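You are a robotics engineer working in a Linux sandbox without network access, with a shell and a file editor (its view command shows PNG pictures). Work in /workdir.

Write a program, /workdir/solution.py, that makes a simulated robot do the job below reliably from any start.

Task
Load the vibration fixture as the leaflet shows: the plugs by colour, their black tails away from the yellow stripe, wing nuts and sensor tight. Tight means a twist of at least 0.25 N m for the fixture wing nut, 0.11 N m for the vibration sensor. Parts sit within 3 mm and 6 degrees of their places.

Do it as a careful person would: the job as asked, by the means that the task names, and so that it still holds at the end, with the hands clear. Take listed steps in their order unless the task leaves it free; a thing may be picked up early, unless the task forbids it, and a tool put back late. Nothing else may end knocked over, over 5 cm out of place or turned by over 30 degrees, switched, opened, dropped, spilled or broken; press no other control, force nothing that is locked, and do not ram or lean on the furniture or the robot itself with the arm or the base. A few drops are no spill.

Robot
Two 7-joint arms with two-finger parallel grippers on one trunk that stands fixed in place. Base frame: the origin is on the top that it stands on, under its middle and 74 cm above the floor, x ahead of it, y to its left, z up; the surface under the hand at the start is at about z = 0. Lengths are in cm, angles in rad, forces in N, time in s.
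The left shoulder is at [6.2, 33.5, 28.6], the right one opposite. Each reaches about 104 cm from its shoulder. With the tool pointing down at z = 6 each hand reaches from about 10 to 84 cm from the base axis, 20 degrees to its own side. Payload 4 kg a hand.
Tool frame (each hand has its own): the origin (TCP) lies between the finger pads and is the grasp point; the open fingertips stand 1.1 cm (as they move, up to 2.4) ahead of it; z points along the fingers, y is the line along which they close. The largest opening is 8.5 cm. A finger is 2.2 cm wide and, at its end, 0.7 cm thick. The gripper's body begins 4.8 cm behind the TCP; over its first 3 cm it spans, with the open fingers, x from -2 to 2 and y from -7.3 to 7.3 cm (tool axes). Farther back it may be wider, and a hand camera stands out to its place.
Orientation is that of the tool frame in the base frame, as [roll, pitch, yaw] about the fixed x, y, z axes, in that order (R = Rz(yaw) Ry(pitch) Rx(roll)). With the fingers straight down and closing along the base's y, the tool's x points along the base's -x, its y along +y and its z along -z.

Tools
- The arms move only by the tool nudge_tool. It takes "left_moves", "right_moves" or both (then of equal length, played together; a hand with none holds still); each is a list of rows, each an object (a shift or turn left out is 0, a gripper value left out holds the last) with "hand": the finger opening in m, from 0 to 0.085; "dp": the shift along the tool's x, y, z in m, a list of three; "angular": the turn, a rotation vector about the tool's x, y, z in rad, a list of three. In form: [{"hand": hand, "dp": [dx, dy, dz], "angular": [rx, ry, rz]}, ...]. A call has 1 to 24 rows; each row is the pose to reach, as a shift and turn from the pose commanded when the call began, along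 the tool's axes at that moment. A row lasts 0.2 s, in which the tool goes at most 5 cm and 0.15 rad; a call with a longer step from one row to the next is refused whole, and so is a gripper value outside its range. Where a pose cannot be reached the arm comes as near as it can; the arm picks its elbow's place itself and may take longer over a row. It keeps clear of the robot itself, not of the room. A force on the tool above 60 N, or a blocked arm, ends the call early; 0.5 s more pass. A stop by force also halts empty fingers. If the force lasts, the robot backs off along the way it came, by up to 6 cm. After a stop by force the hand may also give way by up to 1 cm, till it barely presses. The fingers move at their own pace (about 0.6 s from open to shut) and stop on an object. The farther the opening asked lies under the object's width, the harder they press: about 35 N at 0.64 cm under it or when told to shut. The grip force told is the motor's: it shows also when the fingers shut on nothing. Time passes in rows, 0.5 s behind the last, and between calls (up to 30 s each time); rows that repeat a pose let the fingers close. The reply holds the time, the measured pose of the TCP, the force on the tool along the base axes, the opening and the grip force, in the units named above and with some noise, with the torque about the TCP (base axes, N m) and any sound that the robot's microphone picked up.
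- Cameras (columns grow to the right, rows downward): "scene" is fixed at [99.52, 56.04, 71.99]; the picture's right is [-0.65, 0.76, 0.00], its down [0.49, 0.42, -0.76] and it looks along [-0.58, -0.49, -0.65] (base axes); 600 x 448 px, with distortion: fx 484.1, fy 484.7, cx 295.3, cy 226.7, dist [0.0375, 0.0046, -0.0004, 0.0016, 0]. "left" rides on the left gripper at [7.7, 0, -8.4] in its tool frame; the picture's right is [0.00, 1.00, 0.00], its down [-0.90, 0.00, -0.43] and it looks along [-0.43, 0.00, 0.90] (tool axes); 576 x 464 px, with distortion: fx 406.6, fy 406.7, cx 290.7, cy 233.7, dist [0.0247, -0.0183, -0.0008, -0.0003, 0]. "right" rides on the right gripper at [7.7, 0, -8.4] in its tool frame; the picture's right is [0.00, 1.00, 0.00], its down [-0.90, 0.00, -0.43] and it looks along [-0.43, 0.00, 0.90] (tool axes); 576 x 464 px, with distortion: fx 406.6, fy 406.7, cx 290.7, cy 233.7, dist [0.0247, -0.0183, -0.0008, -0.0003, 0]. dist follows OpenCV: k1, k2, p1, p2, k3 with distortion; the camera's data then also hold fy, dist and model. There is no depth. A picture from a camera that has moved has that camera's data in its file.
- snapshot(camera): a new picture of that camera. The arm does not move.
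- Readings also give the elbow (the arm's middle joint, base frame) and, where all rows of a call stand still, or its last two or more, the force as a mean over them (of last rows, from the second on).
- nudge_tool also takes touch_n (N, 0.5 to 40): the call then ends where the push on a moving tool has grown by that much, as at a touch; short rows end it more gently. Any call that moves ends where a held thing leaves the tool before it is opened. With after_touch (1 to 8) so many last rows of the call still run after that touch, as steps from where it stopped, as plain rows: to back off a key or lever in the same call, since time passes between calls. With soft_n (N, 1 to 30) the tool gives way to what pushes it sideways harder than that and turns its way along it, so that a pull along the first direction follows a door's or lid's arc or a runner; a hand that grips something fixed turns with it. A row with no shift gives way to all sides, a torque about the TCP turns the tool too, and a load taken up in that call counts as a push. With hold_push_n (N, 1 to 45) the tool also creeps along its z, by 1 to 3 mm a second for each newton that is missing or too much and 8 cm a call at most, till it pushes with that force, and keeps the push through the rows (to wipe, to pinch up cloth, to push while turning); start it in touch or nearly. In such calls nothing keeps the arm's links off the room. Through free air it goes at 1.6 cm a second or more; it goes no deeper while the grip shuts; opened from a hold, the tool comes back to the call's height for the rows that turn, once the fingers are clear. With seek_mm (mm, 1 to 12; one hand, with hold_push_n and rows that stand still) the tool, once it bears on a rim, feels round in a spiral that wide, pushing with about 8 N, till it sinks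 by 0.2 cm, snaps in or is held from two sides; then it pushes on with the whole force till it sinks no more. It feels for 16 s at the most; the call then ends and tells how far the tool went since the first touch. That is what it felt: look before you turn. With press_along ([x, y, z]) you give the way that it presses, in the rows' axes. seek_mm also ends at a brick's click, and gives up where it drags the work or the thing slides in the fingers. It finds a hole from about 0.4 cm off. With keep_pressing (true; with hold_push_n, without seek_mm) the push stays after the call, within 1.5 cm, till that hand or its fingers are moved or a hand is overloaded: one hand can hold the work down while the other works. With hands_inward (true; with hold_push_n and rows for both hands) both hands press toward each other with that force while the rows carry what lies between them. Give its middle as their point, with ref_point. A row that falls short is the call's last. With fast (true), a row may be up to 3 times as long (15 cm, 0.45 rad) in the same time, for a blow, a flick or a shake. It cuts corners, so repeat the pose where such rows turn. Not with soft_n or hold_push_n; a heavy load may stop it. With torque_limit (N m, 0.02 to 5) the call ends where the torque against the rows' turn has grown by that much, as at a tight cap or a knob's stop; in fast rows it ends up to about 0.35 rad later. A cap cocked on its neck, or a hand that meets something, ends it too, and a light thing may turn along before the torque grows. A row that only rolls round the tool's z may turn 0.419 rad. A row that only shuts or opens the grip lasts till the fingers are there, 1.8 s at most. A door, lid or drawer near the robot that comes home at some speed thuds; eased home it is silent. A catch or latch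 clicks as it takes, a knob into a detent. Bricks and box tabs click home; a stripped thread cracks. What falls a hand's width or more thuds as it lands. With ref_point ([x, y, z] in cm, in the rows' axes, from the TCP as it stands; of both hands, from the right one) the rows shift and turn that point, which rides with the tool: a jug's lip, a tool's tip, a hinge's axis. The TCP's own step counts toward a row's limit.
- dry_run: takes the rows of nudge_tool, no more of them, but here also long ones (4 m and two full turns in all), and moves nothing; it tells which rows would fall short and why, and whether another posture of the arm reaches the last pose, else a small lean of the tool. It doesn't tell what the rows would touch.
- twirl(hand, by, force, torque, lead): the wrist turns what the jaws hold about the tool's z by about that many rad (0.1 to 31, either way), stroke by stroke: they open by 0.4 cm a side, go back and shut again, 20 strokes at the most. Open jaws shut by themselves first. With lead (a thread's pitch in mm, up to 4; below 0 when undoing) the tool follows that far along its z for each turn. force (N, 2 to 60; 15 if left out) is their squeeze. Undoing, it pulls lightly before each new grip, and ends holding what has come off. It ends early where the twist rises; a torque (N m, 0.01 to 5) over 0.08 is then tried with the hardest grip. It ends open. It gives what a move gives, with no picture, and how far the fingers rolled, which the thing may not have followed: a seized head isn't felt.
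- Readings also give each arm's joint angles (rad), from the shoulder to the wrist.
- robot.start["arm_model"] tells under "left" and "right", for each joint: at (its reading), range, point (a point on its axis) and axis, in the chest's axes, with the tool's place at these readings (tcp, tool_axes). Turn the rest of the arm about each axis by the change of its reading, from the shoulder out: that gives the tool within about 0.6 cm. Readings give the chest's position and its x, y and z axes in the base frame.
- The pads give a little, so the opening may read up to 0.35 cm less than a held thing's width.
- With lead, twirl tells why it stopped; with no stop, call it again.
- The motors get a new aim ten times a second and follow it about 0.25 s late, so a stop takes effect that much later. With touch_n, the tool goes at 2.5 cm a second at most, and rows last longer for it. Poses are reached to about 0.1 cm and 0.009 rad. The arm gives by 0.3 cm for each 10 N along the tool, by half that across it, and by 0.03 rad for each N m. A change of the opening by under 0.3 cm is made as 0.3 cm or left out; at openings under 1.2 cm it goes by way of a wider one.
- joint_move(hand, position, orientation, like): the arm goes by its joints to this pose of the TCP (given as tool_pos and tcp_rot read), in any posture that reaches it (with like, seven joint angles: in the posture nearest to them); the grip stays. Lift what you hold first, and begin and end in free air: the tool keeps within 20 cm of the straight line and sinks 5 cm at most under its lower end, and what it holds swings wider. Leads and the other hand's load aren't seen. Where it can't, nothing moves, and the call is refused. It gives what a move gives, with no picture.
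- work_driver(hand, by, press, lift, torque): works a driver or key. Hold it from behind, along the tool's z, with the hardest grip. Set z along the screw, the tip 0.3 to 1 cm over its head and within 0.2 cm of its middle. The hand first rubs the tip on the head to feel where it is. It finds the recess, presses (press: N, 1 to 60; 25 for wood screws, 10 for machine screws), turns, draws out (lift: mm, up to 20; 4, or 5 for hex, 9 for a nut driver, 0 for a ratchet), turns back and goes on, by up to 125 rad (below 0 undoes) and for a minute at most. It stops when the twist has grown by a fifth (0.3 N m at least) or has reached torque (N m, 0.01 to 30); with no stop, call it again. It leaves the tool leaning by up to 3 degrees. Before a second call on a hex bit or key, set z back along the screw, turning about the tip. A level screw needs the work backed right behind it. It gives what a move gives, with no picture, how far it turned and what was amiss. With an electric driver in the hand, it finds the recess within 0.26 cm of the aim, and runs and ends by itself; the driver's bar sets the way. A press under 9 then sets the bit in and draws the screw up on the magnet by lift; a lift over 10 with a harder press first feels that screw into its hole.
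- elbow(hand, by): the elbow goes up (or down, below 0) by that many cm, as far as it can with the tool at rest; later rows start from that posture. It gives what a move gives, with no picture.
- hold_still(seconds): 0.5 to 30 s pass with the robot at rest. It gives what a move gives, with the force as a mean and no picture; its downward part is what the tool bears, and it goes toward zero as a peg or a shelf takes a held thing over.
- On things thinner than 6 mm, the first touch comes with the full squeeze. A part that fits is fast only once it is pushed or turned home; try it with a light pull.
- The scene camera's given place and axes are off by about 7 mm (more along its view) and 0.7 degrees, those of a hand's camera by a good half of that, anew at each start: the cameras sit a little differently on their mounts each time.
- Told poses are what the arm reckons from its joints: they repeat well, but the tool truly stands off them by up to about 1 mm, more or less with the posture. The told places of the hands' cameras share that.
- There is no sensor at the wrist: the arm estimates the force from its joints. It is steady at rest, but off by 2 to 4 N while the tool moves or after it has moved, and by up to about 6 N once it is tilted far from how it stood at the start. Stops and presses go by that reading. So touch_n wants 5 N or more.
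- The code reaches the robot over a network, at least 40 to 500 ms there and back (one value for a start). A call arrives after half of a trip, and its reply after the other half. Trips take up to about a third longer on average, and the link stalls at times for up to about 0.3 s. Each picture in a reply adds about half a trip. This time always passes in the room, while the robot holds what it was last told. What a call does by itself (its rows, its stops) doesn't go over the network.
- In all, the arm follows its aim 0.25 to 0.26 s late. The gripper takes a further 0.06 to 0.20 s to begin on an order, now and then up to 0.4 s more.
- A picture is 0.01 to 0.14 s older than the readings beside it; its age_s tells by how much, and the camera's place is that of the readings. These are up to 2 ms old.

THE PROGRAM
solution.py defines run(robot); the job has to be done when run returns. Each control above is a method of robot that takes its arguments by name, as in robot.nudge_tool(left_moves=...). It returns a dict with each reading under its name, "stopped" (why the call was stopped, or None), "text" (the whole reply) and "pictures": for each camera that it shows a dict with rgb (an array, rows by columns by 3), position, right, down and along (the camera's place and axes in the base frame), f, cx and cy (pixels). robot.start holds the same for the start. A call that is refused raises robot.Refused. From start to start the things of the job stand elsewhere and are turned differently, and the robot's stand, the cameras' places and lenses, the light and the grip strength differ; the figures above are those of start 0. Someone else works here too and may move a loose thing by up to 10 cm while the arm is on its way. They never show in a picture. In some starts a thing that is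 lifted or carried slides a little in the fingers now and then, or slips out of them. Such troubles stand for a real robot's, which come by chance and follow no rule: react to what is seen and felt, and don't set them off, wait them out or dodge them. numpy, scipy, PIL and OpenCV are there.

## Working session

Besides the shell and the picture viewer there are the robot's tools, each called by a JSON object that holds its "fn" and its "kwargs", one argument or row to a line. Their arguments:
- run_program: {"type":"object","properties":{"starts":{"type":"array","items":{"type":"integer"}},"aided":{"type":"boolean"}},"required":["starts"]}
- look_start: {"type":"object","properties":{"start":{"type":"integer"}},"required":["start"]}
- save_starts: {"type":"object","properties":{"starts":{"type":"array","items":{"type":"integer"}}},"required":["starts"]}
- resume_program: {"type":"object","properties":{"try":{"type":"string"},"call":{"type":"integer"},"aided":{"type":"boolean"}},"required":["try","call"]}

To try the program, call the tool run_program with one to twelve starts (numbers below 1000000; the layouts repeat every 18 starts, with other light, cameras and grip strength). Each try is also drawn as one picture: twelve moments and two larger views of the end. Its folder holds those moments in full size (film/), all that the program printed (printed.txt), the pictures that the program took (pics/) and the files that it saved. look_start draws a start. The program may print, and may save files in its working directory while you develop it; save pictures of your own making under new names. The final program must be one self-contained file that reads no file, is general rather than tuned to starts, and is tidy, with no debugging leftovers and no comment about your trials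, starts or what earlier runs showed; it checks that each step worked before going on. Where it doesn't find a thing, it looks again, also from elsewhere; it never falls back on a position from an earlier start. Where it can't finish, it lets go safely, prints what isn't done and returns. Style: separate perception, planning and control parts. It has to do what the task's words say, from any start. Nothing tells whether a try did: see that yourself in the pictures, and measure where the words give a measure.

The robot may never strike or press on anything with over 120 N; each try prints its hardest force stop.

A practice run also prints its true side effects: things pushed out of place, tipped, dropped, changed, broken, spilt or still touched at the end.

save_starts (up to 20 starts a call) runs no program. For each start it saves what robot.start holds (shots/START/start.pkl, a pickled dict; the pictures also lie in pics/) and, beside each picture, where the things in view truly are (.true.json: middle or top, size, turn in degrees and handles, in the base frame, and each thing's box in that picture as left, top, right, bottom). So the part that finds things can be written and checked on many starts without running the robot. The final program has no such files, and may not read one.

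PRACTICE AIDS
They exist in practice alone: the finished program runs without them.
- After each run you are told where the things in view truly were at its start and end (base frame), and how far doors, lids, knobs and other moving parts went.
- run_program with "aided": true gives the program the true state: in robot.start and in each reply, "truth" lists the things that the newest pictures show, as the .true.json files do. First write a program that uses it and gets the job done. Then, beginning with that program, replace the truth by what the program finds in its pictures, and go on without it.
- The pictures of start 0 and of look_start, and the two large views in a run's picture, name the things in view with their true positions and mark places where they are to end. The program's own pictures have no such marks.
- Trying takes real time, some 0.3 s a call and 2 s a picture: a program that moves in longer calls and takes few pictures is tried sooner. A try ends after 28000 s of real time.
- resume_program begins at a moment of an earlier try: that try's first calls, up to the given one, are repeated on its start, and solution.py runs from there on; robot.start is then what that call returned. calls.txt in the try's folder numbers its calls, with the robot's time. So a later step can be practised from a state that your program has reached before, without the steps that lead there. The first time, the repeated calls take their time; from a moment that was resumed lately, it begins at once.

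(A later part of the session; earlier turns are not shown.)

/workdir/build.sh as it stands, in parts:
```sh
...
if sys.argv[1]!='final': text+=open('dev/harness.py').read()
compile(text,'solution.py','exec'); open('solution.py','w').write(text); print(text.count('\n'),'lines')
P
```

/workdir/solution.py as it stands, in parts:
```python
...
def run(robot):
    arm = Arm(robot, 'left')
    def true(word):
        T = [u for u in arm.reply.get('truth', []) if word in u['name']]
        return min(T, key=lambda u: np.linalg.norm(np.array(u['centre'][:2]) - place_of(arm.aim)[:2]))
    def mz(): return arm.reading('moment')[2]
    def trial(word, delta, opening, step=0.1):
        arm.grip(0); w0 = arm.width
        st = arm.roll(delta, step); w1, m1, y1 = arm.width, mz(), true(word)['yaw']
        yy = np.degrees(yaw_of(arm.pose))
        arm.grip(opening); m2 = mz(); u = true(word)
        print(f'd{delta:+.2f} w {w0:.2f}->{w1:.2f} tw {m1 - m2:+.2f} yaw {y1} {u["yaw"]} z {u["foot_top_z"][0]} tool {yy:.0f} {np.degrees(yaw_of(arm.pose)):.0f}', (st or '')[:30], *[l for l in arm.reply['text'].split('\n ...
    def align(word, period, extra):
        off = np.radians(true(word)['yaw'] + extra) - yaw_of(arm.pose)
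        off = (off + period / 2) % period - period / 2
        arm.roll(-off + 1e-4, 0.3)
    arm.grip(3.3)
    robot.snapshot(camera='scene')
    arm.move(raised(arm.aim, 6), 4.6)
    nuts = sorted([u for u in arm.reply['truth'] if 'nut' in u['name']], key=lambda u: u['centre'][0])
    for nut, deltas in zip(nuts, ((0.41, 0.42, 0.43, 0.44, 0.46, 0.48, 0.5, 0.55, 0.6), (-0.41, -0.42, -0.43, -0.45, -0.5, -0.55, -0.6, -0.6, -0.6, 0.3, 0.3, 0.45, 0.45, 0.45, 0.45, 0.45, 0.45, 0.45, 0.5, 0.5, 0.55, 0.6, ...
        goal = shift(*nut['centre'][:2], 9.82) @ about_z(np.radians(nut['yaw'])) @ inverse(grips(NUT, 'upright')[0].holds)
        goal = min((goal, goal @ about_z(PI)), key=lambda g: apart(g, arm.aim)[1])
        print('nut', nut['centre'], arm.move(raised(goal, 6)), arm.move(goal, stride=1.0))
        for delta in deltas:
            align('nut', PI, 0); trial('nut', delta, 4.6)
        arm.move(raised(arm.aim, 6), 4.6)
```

{"fn": "resume_program", "kwargs": {
  "try": "031_start1011",
  "call": 606,
  "aided": true
}}

```text
start 1011: the program ran to its end; ended at 1146 s after 42 calls; force stops 0; side effects: none; picture: runs/036_start1011/film.png
truly, at the start (base frame, cm): fixture base middle [51.9, 7.4, 5.7], turned 170.0 degrees; plug saddle middle [70.3, 27.4, 1.8], turned -28.0 degrees; blue field plug middle [36.0, 8.1, 1.4], turned 178.0 degrees; orange field plug middle [37.7, 22.4, 1.4], turned -66.0 degrees; grey field plug middle [26.1, 8.7, 1.4], turned 42.0 degrees; plug saddle middle [76.7, 6.1, 1.8], turned -130.0 degrees; grey field plug middle [31.1, -15.9, 1.4], turned -153.0 degrees; blue field plug middle [16.0, 9.9, 1.4], turned -150.0 degrees; orange field plug middle [36.7, -5.2, 1.4], turned 172.0 degrees; clamp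 bar middle [80.8, -10.5, 1.0], turned -166.0 degrees; fixture wing nut middle [61.0, -5.3, 0.9], turned -137.0 degrees; fixture wing nut middle [59.1, -12.7, 0.9], turned 53.0 degrees; vibration sensor middle [48.1, -8.5, 0.9], turned 10.0 degrees; leaflet middle [60.6, -26.9, 13.3], turned -179.0 degrees; patch chart middle [47.0, -50.1, 13.3], turned 0.0 degrees
truly, at the end (base frame, cm): fixture base middle [51.9, 7.4, 5.7], turned 170.0 degrees; plug saddle middle [51.8, 7.4, 3.2], turned -10.0 degrees; blue field plug middle [51.8, 6.3, 7.2], turned 169.0 degrees; orange field plug middle [47.3, 7.1, 7.2], turned 169.0 degrees; grey field plug middle [47.1, 7.0, 3.6], turned 170.0 degrees; plug saddle middle [52.0, 7.5, 6.8], turned 170.0 degrees; grey field plug middle [56.3, 5.5, 7.2], turned 169.0 degrees; blue field plug middle [56.2, 5.4, 3.6], turned 170.0 degrees; orange field plug middle [51.6, 6.2, 3.6], turned 170.0 degrees; clamp bar middle [51.9, 7.5, 9.6], turned 170.0 degrees; fixture wing nut middle [60.6, 5.9, 10.9], turned -8.0 degrees; fixture wing nut middle [43.2, 9.0, 10.9], turned 11.0 degrees; vibration sensor middle [51.9, 7.5, 11.5], turned 107.0 degrees; leaflet middle [60.6, -26.9, 13.3], turned -179.0 degrees; patch chart middle [47.0, -50.1, 13.3], turned 0.0 degrees
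nut [60.6, 5.9, 10.9] None None
d+0.41 w 1.66->1.57 tw +0.16 yaw -7.0 -7.0 z 9.8 tool -30 -31 
d+0.42 w 1.66->1.57 tw +0.20 yaw -7.0 -7.0 z 9.8 tool -31 -31 
d+0.43 w 1.66->1.57 tw +0.21 yaw -7.0 -7.0 z 9.8 tool -31 -32 
d+0.44 w 1.66->1.60 tw +0.24 yaw -7.0 -7.0 z 9.8 tool -32 -32 
d+0.46 w 1.66->1.60 tw +0.29 yaw -7.0 -7.0 z 9.8 tool -33 -33 
d+0.48 w 1.66->1.60 tw +0.31 yaw -7.0 -7.0 z 9.8 tool -34 -34 
d+0.50 w 1.66->1.60 tw +0.17 yaw -7.0 -7.0 z 9.8 tool -35 -36 
d+0.55 w 1.66->1.63 tw +0.60 yaw -8.0 -8.0 z 9.8 tool -37 -39 
d+0.60 w 1.66->1.73 tw +1.07 yaw -8.0 -8.0 z 9.8 tool -41 -41
```

```bash
cd /workdir && python - <<'P'
s=open('solution.py').read()
a=s.index("    for nut, deltas in zip(nuts, ((0.41")
b=s.index("\n",a)
s=s[:a]+"    for nut, deltas in zip(nuts[-1:], [(-0.44, -0.47, -0.5, -0.53, -0.55, -0.55, -0.55, -0.55, -0.55, -0.55, 0.15, 0.15, 0.15, 0.15, 0.3, 0.4, 0.45, 0.5, 0.5, 0.5, 0.5, 0.5, 0.5, 0.52, 0.54, 0.56, 0.58, 0.6, 0.65, 0.7, 0.8, 0.9)]):"+s[b:]
open('solution.py','w').write(s)
P
```

```text
(no output)
```

{"fn": "resume_program", "kwargs": {
  "try": "031_start1011",
  "call": 606,
  "aided": true
}}

```text
start 1011: the program ran to its end; ended at 1274 s after 134 calls; force stops 0; side effects: none; picture: runs/037_start1011/film.png
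truly, at the start (base frame, cm): fixture base middle [51.9, 7.4, 5.7], turned 170.0 degrees; plug saddle middle [70.3, 27.4, 1.8], turned -28.0 degrees; blue field plug middle [36.0, 8.1, 1.4], turned 178.0 degrees; orange field plug middle [37.7, 22.4, 1.4], turned -66.0 degrees; grey field plug middle [26.1, 8.7, 1.4], turned 42.0 degrees; plug saddle middle [76.7, 6.1, 1.8], turned -130.0 degrees; grey field plug middle [31.1, -15.9, 1.4], turned -153.0 degrees; blue field plug middle [16.0, 9.9, 1.4], turned -150.0 degrees; orange field plug middle [36.7, -5.2, 1.4], turned 172.0 degrees; clamp bar middle [80.8, -10.5, 1.0], turned -166.0 degrees; fixture wing nut middle [61.0, -5.3, 0.9], turned -137.0 degrees; fixture wing nut middle [59.1, -12.7, 0.9], turned 53.0 degrees; vibration sensor middle [48.1, -8.5, 0.9], turned 10.0 degrees; leaflet middle [60.6, -26.9, 13.3], turned -179.0 degrees; patch chart middle [47.0, -50.1, 13.3], turned 0.0 degrees
truly, at the end (base frame, cm): fixture base middle [51.9, 7.4, 5.7], turned 170.0 degrees; plug saddle middle [51.8, 7.4, 3.2], turned -10.0 degrees; blue field plug middle [51.8, 6.3, 7.2], turned 170.0 degrees; orange field plug middle [47.3, 7.2, 7.2], turned 170.0 degrees; grey field plug middle [47.1, 7.0, 3.6], turned 170.0 degrees; plug saddle middle [52.0, 7.5, 6.8], turned 170.0 degrees; grey field plug middle [56.3, 5.5, 7.2], turned 170.0 degrees; blue field plug middle [56.2, 5.4, 3.6], turned 170.0 degrees; orange field plug middle [51.6, 6.2, 3.6], turned 170.0 degrees; clamp bar middle [51.9, 7.5, 9.6], turned 170.0 degrees; fixture wing nut middle [60.6, 5.9, 10.9], turned -34.0 degrees; fixture wing nut middle [43.2, 9.0, 10.9], turned 11.0 degrees; vibration sensor middle [51.9, 7.5, 11.5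], turned 107.0 degrees; leaflet middle [60.6, -26.9, 13.3], turned -179.0 degrees; patch chart middle [47.0, -50.1, 13.3], turned 0.0 degrees
nut [60.6, 5.9, 10.9] None None
d-0.44 w 1.66->1.60 tw -0.25 yaw -7.0 -7.0 z 9.8 tool 18 18 
d-0.47 w 1.66->1.60 tw -0.25 yaw -7.0 -7.0 z 9.8 tool 20 20 
d-0.50 w 1.66->1.60 tw -0.33 yaw -7.0 -7.0 z 9.8 tool 21 22 
d-0.53 w 1.66->1.63 tw -0.46 yaw -6.0 -6.0 z 9.8 tool 22 23 
d-0.55 w 1.66->1.63 tw -0.66 yaw -6.0 -6.0 z 9.8 tool 24 25 
d-0.55 w 1.66->1.63 tw -0.54 yaw -5.0 -5.0 z 9.8 tool 24 25 
d-0.55 w 1.66->1.63 tw -0.53 yaw -5.0 -5.0 z 9.8 tool 25 27 
d-0.55 w 1.66->1.63 tw -0.47 yaw -4.0 -4.0 z 9.8 tool 25 26 
d-0.55 w 1.66->1.63 tw -0.51 yaw -4.0 -4.0 z 9.8 tool 26 27 
d-0.55 w 1.66->1.63 tw -0.53 yaw -3.0 -3.0 z 9.8 tool 27 28 
d+0.15 w 1.66->1.66 tw +0.05 yaw -3.0 -3.0 z 9.8 tool -12 -12 
d+0.15 w 1.66->1.66 tw +0.05 yaw -3.0 -3.0 z 9.8 tool -12 -12 
d+0.15 w 1.66->1.66 tw +0.05 yaw -3.0 -3.0 z 9.8 tool -12 -12 
d+0.15 w 1.66->1.66 tw +0.05 yaw -3.0 -3.0 z 9.8 tool -12 -12 
d+0.30 w 1.66->1.60 tw -0.13 yaw -3.0 -3.0 z 9.8 tool -20 -20 
d+0.40 w 1.66->1.57 tw +0.15 yaw -3.0 -3.0 z 9.8 tool -26 -26 
d+0.45 w 1.66->1.60 tw +0.22 yaw -3.0 -3.0 z 9.8 tool -28 -29 
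d+0.50 w 1.66->1.60 tw +0.39 yaw -3.0 -3.0 z 9.8 tool -31 -32 
d+0.50 w 1.66->1.60 tw +0.39 yaw -3.0 -3.0 z 9.8 tool -31 -32 
d+0.50 w 1.66->1.60 tw +0.44 yaw -3.0 -3.0 z 9.8 tool -31 -32 
d+0.50 w 1.66->1.60 tw +0.37 yaw -3.0 -3.0 z 9.8 tool -31 -32 
d+0.50 w 1.66->1.60 tw +0.27 yaw -4.0 -3.0 z 9.8 tool -31 -31 
d+0.50 w 1.66->1.60 tw +0.33 yaw -4.0 -4.0 z 9.8 tool -31 -32 
d+0.52 w 1.66->1.63 tw +0.46 yaw -4.0 -4.0 z 9.8 tool -33 -34 
d+0.54 w 1.66->1.63 tw +0.69 yaw -4.0 -4.0 z 9.8 tool -34 -35 
d+0.56 w 1.66->1.63 tw +0.67 yaw -4.0 -4.0 z 9.8 tool -35 -36 
d+0.58 w 1.66->1.66 tw +0.77 yaw -5.0 -5.0 z 9.8 tool -36 -37 
d+0.60 w 1.66->1.73 tw +1.14 yaw -5.0 -6.0 z 9.8 tool -38 -39 
d+0.65 w 1.66->1.76 tw +0.89 yaw -8.0 -9.0 z 9.8 tool -41 -43 
d+0.70 w 1.66->1.79 tw +1.47 yaw -13.0 -14.0 z 9.8 tool -47 -49 
d+0.80 w 1.66->1.92 tw +1.37 yaw -21.0 -22.0 z 9.8 tool -57 -57 
d+0.90 w 1.66->2.11 tw +1.68 yaw -34.0 -34.0 z 9.8 tool -73 -76
```

```bash
cd /workdir && grep -ho "seat st[0-9.]*" runs/*/log.txt | sort | uniq -c; grep -h "^ *screw_down" runs/*/log.txt | awk '{print $NF}' | sort | uniq -c; grep -l "screw_down.* 1.57\|screw_down.* 1.05" runs/*/log.txt; grep -h -B3 -A6 "proves_tight left\|proves_tight right" runs/030_start*/log.txt | cut -c1-210 | head -70
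```

```text
   2491 seat st0.0
    760 seat st3.1
     66 3.14
    . 697.6 nudge l 1  [52.15, 22.12, 12.64] w 4.6 F [-0.4, -0.8, 0.2] Mz 0.02 q [1.5, -1.1, -0.1]  e [0.03, 0.01, 0.02] [1.0, -1.0, -1.0]
    . 699.1 nudge l 2 h0.0  [52.12, 22.14, 12.64] w 1.56 F [-1.8, 0.5, 0.2] Mz 0.03 q [1.5, -1.1, -0.1]  e [0.0, 0.03, 0.02] [2.0, 0.0, -1.0]
    . 701.3 nudge l 16 {'torque_limit': 0.5} [52.17, 22.15, 12.61] w 1.6 F [-0.3, 0.3, -1.2] Mz -0.1 q [1.3, -0.9, 0.9] row 7 (left hand): the torque grew by the amount asked e [0.05, 0.04, 0.05] [-1.0, -7.0, 1
    proves_tight left 
      . 702.8 nudge l 2 h4.6  [52.17, 22.15, 12.61] w 4.6 F [-1.1, -0.4, -1.5] Mz -0.13 q [1.3, -0.9, 0.9]  e [0.0, 0.0, 0.0] [0.0, 0.0, 1.0]
      . 704.8 nudge l 2 h0.9  [52.17, 22.15, 12.61] w 1.6 F [-1.4, -0.2, -1.1] Mz -0.06 q [1.3, -0.9, 0.9]  e [0.0, 0.0, 0.0] [-1.0, 0.0, 5.0]
      . 706.0 nudge l 9 {'torque_limit': 0.4} [52.13, 22.17, 12.61] w 1.63 F [-1.5, -1.0, -2.5] Mz 0.06 q [1.3, -0.9, 1.0] row 3 (left hand): the torque grew by the amount asked e [-0.04, 0.02, 0.0] [-2.0, -2.0
    => proves_tight True
  => screw_down True
  . 707.5 nudge l 2 h3.3  [52.13, 22.17, 12.6] w 3.27 F [-1.4, -0.5, -2.4] Mz -0.05 q [1.3, -0.9, 1.0]  e [0.0, 0.0, -0.01] [-0.0, -0.0, 0.0]
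--
    . 888.3 nudge l 1  [47.72, 5.03, 12.65] w 4.6 F [-0.5, -1.2, -0.2] Mz -0.01 q [1.4, -1.0, -0.6]  e [-0.04, -0.03, 0.02] [3.0, -2.0, 2.0]
    . 889.8 nudge l 2 h0.0  [47.72, 5.03, 12.66] w 1.56 F [-0.6, -1.0, -0.4] Mz -0.01 q [1.4, -1.0, -0.6]  e [-0.04, -0.03, 0.03] [3.0, -2.0, 2.0]
    . 891.8 nudge l 16 {'torque_limit': 0.5} [47.76, 5.12, 12.64] w 1.6 F [-0.4, 0.1, -0.7] Mz 0.04 q [1.2, -0.9, 0.3] row 6 (left hand): the torque grew by the amount asked e [0.0, 0.06, 0.07] [-0.0, -5.0, 214
    proves_tight left 
      . 893.3 nudge l 2 h4.6  [47.76, 5.12, 12.64] w 4.6 F [-0.4, -1.0, -1.0] Mz -0.03 q [1.2, -0.9, 0.3]  e [0.0, 0.0, 0.0] [0.0, 0.0, 1.0]
      . 895.3 nudge l 2 h0.9  [47.76, 5.12, 12.64] w 1.6 F [-0.7, -1.0, -0.4] Mz 0.05 q [1.2, -0.9, 0.3]  e [0.0, 0.0, 0.0] [0.0, -0.0, 6.0]
      . 896.6 nudge l 9 {'torque_limit': 0.4} [47.8, 5.12, 12.64] w 1.63 F [0.1, -0.8, -0.8] Mz 0.24 q [1.2, -0.9, 0.4] row 3 (left hand): the torque grew by the amount asked e [0.04, 0.0, 0.0] [-2.0, -2.0, 397
    => proves_tight True
  => screw_down True
  . 898.1 nudge l 2 h3.3  [47.8, 5.11, 12.64] w 3.27 F [-0.5, -0.8, -0.8] Mz 0.02 q [1.2, -0.9, 0.4]  e [0.0, -0.01, 0.0] [-2.0, 0.0, -8.0]
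--
    . 1071.0 nudge l 1  [50.11, 13.64, 12.69] w 3.31 F [-0.6, -1.0, -0.4] Mz -0.1 q [1.5, -1.1, -0.3]  e [0.08, -0.01, 0.05] [0.0, 2.0, 1.0]
    . 1072.5 nudge l 2 h0.0  [50.09, 13.66, 12.69] w 1.94 F [-1.6, -0.3, -0.3] Mz -0.09 q [1.5, -1.1, -0.3]  e [0.06, 0.01, 0.05] [0.0, 2.0, 1.0]
    . 1073.5 nudge l 16 {'torque_limit': 0.25} [50.08, 13.66, 12.69] w 1.94 F [-0.3, -0.2, -0.9] Mz 0.06 q [1.5, -1.1, -0.3] row 2 (left hand): the torque grew by the amount asked e [0.05, 0.01, 0.09] [-11.0, -
    proves_tight left 
      . 1074.8 nudge l 2 h3.3  [50.08, 13.67, 12.68] w 3.31 F [-0.3, -0.3, -0.7] Mz -0.05 q [1.5, -1.1, -0.3]  e [0.0, 0.01, -0.01] [-1.0, -1.0, -3.0]
      . 1076.8 nudge l 2 h1.2  [50.08, 13.67, 12.67] w 1.94 F [-0.2, -0.1, -0.3] Mz 0.07 q [1.5, -1.1, -0.3]  e [0.0, 0.01, -0.02] [-1.0, 1.0, 4.0]
      . 1080.1 nudge l 9 {'torque_limit': 0.22} [50.07, 13.67, 12.66] w 2.2 F [-0.5, -1.8, -0.3] Mz 0.0 q [1.4, -1.0, 0.1]  e [-0.01, 0.01, -0.03] [-1.0, 1.0, -1.0]
    => proves_tight False
    . 1081.7 nudge l 14 {'torque_limit': 0.25} [50.09, 13.67, 12.64] w 1.98 F [-1.0, -1.9, -0.3] Mz 0.17 q [1.3, -0.9, 0.7] row 5 (left hand): the torque grew by the amount asked e [0.01, 0.01, -0.02] [1.0, -11
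    proves_tight left 
      . 1083.0 nudge l 2 h3.3  [50.09, 13.67, 12.64] w 3.27 F [-0.9, -1.7, -0.8] Mz 0.01 q [1.3, -0.9, 0.7]  e [0.0, 0.0, 0.0] [-2.0, 1.0, -11.0]
      . 1085.0 nudge l 2 h1.3  [50.1, 13.67, 12.64] w 1.98 F [-0.9, -2.0, -0.8] Mz 0.14 q [1.3, -0.9, 0.7]  e [0.01, 0.0, 0.0] [-2.0, -0.0, -3.0]
      . 1088.7 nudge l 9 {'torque_limit': 0.22} [50.07, 13.69, 12.62] w 2.2 F [-1.5, -0.7, -1.6] Mz 0.18 q [1.2, -0.9, 1.1]  e [-0.02, 0.02, -0.02] [1.0, -3.0, -2.0]
    => proves_tight False
    . 1091.9 nudge l 8 {'torque_limit': 0.25} [50.1, 13.67, 12.59] w 1.94 F [-1.3, -0.9, -0.6] Mz -0.06 q [0.9, -0.6, 2.5]  e [0.01, -0.0, -0.03] [-4.0, -5.0, -8.0]
    . 1093.4 nudge l 2 h3.3  [50.1, 13.67, 12.59] w 3.34 F [-0.9, -0.7, -0.6] Mz -0.04 q [0.9, -0.6, 2.5]  e [0.01, -0.0, -0.03] [-4.0, -5.0, -8.0]
--
    . 1097.8 nudge l 1  [50.0, 13.63, 12.61] w 3.34 F [-0.6, -0.9, -1.0] Mz 0.0 q [1.6, -1.1, -0.3]  e [-0.03, -0.02, -0.01] [-4.0, -3.0, -9.0]
    . 1099.3 nudge l 2 h0.0  [50.03, 13.6, 12.63] w 1.94 F [1.1, -1.9, -1.2] Mz -0.03 q [1.6, -1.1, -0.3]  e [0.0, -0.05, 0.01] [-4.0, -3.0, -9.0]
    . 1100.4 nudge l 16 {'torque_limit': 0.25} [50.03, 13.61, 12.62] w 1.94 F [-0.4, -0.9, -0.6] Mz 0.0 q [1.6, -1.1, -0.2] row 2 (left hand): the torque grew by the amount asked e [0.0, -0.04, 0.04] [-19.0, -9
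    proves_tight left 
      . 1101.7 nudge l 2 h3.3  [50.03, 13.63, 12.62] w 3.31 F [0.1, -0.8, -0.9] Mz -0.05 q [1.6, -1.1, -0.2]  e [0.0, 0.02, 0.0] [1.0, 1.0, -5.0]
      . 1103.2 nudge l 2 h1.2  [50.03, 13.62, 12.62] w 1.94 F [0.1, -0.8, -0.8] Mz 0.01 q [1.6, -1.1, -0.2]  e [0.0, 0.01, 0.0] [1.0, 1.0, -3.0]
      . 1104.3 nudge l 9 {'torque_limit': 0.22} [50.03, 13.62, 12.62] w 1.94 F [-0.9, 0.6, 0.0] Mz 0.15 q [1.6, -1.1, -0.2] row 2 (left hand): the torque grew by the amount asked e [0.0, 0.01, 0.0] [-4.0, -0.0,
    => proves_tight True
  => screw_down True
  . 1105.6 nudge l 2 h3.3  [50.03, 13.62, 12.62] w 3.23 F [-1.3, 0.0, -0.1] Mz -0.01 q [1.5, -1.1, -0.2]  e [0.0, 0.0, 0.0] [-1.0, 1.0, -9.0]
--
    . 896.9 nudge l 1  [51.46, 20.26, 12.57] w 4.6 F [-0.3, -1.7, -1.2] Mz 0.18 q [1.6, -1.2, -0.4]  e [0.01, -0.03, 0.01] [2.0, -2.0, -0.0]
    . 898.3 nudge l 2 h0.0  [51.45, 20.27, 12.58] w 1.56 F [-0.9, -1.3, -1.0] Mz 0.18 q [1.6, -1.2, -0.4]  e [0.0, -0.02, 0.02] [2.0, -2.0, -0.0]
    . 900.4 nudge l 16 {'torque_limit': 0.5} [51.47, 20.37, 12.54] w 1.61 F [1.2, -0.7, 1.0] Mz 0.2 q [1.5, -1.1, 0.5] row 6 (left hand): the torque grew by the amount asked e [0.02, 0.08, 0.04] [-1.0, -3.0, 21
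    proves_tight left 
      . 901.9 nudge l 2 h4.6  [51.47, 20.36, 12.54] w 4.6 F [0.8, -2.1, 0.5] Mz 0.22 q [1.5, -1.1, 0.5]  e [0.0, -0.01, 0.0] [0.0, -2.0, 2.0]
      . 903.8 nudge l 2 h0.9  [51.46, 20.37, 12.54] w 1.61 F [0.6, -2.2, 0.7] Mz 0.34 q [1.5, -1.1, 0.5]  e [-0.01, 0.0, 0.0] [0.0, -2.0, 5.0]
      . 905.2 nudge l 9 {'torque_limit': 0.4} [51.47, 20.37, 12.54] w 1.63 F [0.4, -0.2, 0.7] Mz 0.35 q [1.5, -1.1, 0.6] row 4 (left hand): the torque grew by the amount asked e [0.0, 0.0, 0.0] [-3.0, -3.0, 367
    => proves_tight True
  => screw_down True
  . 906.4 nudge l 2 h3.3  [51.47, 20.37, 12.53] w 3.29 F [0.5, 0.0, 0.7] Mz 0.17 q [1.5, -1.1, 0.6]  e [0.0, 0.0, -0.01] [-1.0, -0.0, 1.0]
--
    . 1103.8 nudge l 1  [44.04, 4.33, 12.53] w 4.6 F [-0.7, -2.8, 0.2] Mz 0.07 q [1.5, -1.1, -0.8]  e [-0.01, -0.05, 0.06] [-2.0, -2.0, -3.0]
    . 1105.2 nudge l 2 h0.0  [44.03, 4.34, 12.53] w 1.56 F [-1.4, -2.5, 0.6] Mz 0.11 q [1.5, -1.1, -0.8]  e [-0.02, -0.04, 0.06] [-1.0, -0.0, -5.0]
    . 1107.2 nudge l 16 {'torque_limit': 0.5} [44.11, 4.42, 12.52] w 1.61 F [-1.1, -0.4, -0.2] Mz 0.19 q [1.4, -1.0, 0.1] row 6 (left hand): the torque grew by the amount asked e [0.06, 0.04, 0.11] [6.0, 3.0, 2
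    proves_tight left 
      . 1108.7 nudge l 2 h4.6  [44.11, 4.42, 12.51] w 4.6 F [-1.0, -1.4, -0.2] Mz 0.11 q [1.4, -1.0, 0.1]  e [0.0, 0.0, -0.01] [-0.0, -0.0, -0.0]
      . 1110.7 nudge l 2 h0.9  [44.11, 4.42, 12.52] w 1.61 F [-0.9, -1.6, -0.2] Mz 0.22 q [1.4, -1.0, 0.1]  e [0.0, 0.0, 0.0] [-2.0, -0.0, 5.0]
      . 1112.0 nudge l 9 {'torque_limit': 0.4} [44.1, 4.42, 12.51] w 1.63 F [-0.4, -2.0, -0.8] Mz 0.11 q [1.4, -1.0, 0.1] row 4 (left hand): the torque grew by the amount asked e [-0.01, 0.0, -0.01] [2.0, -3.0,
    => proves_tight True
  => screw_down True
```

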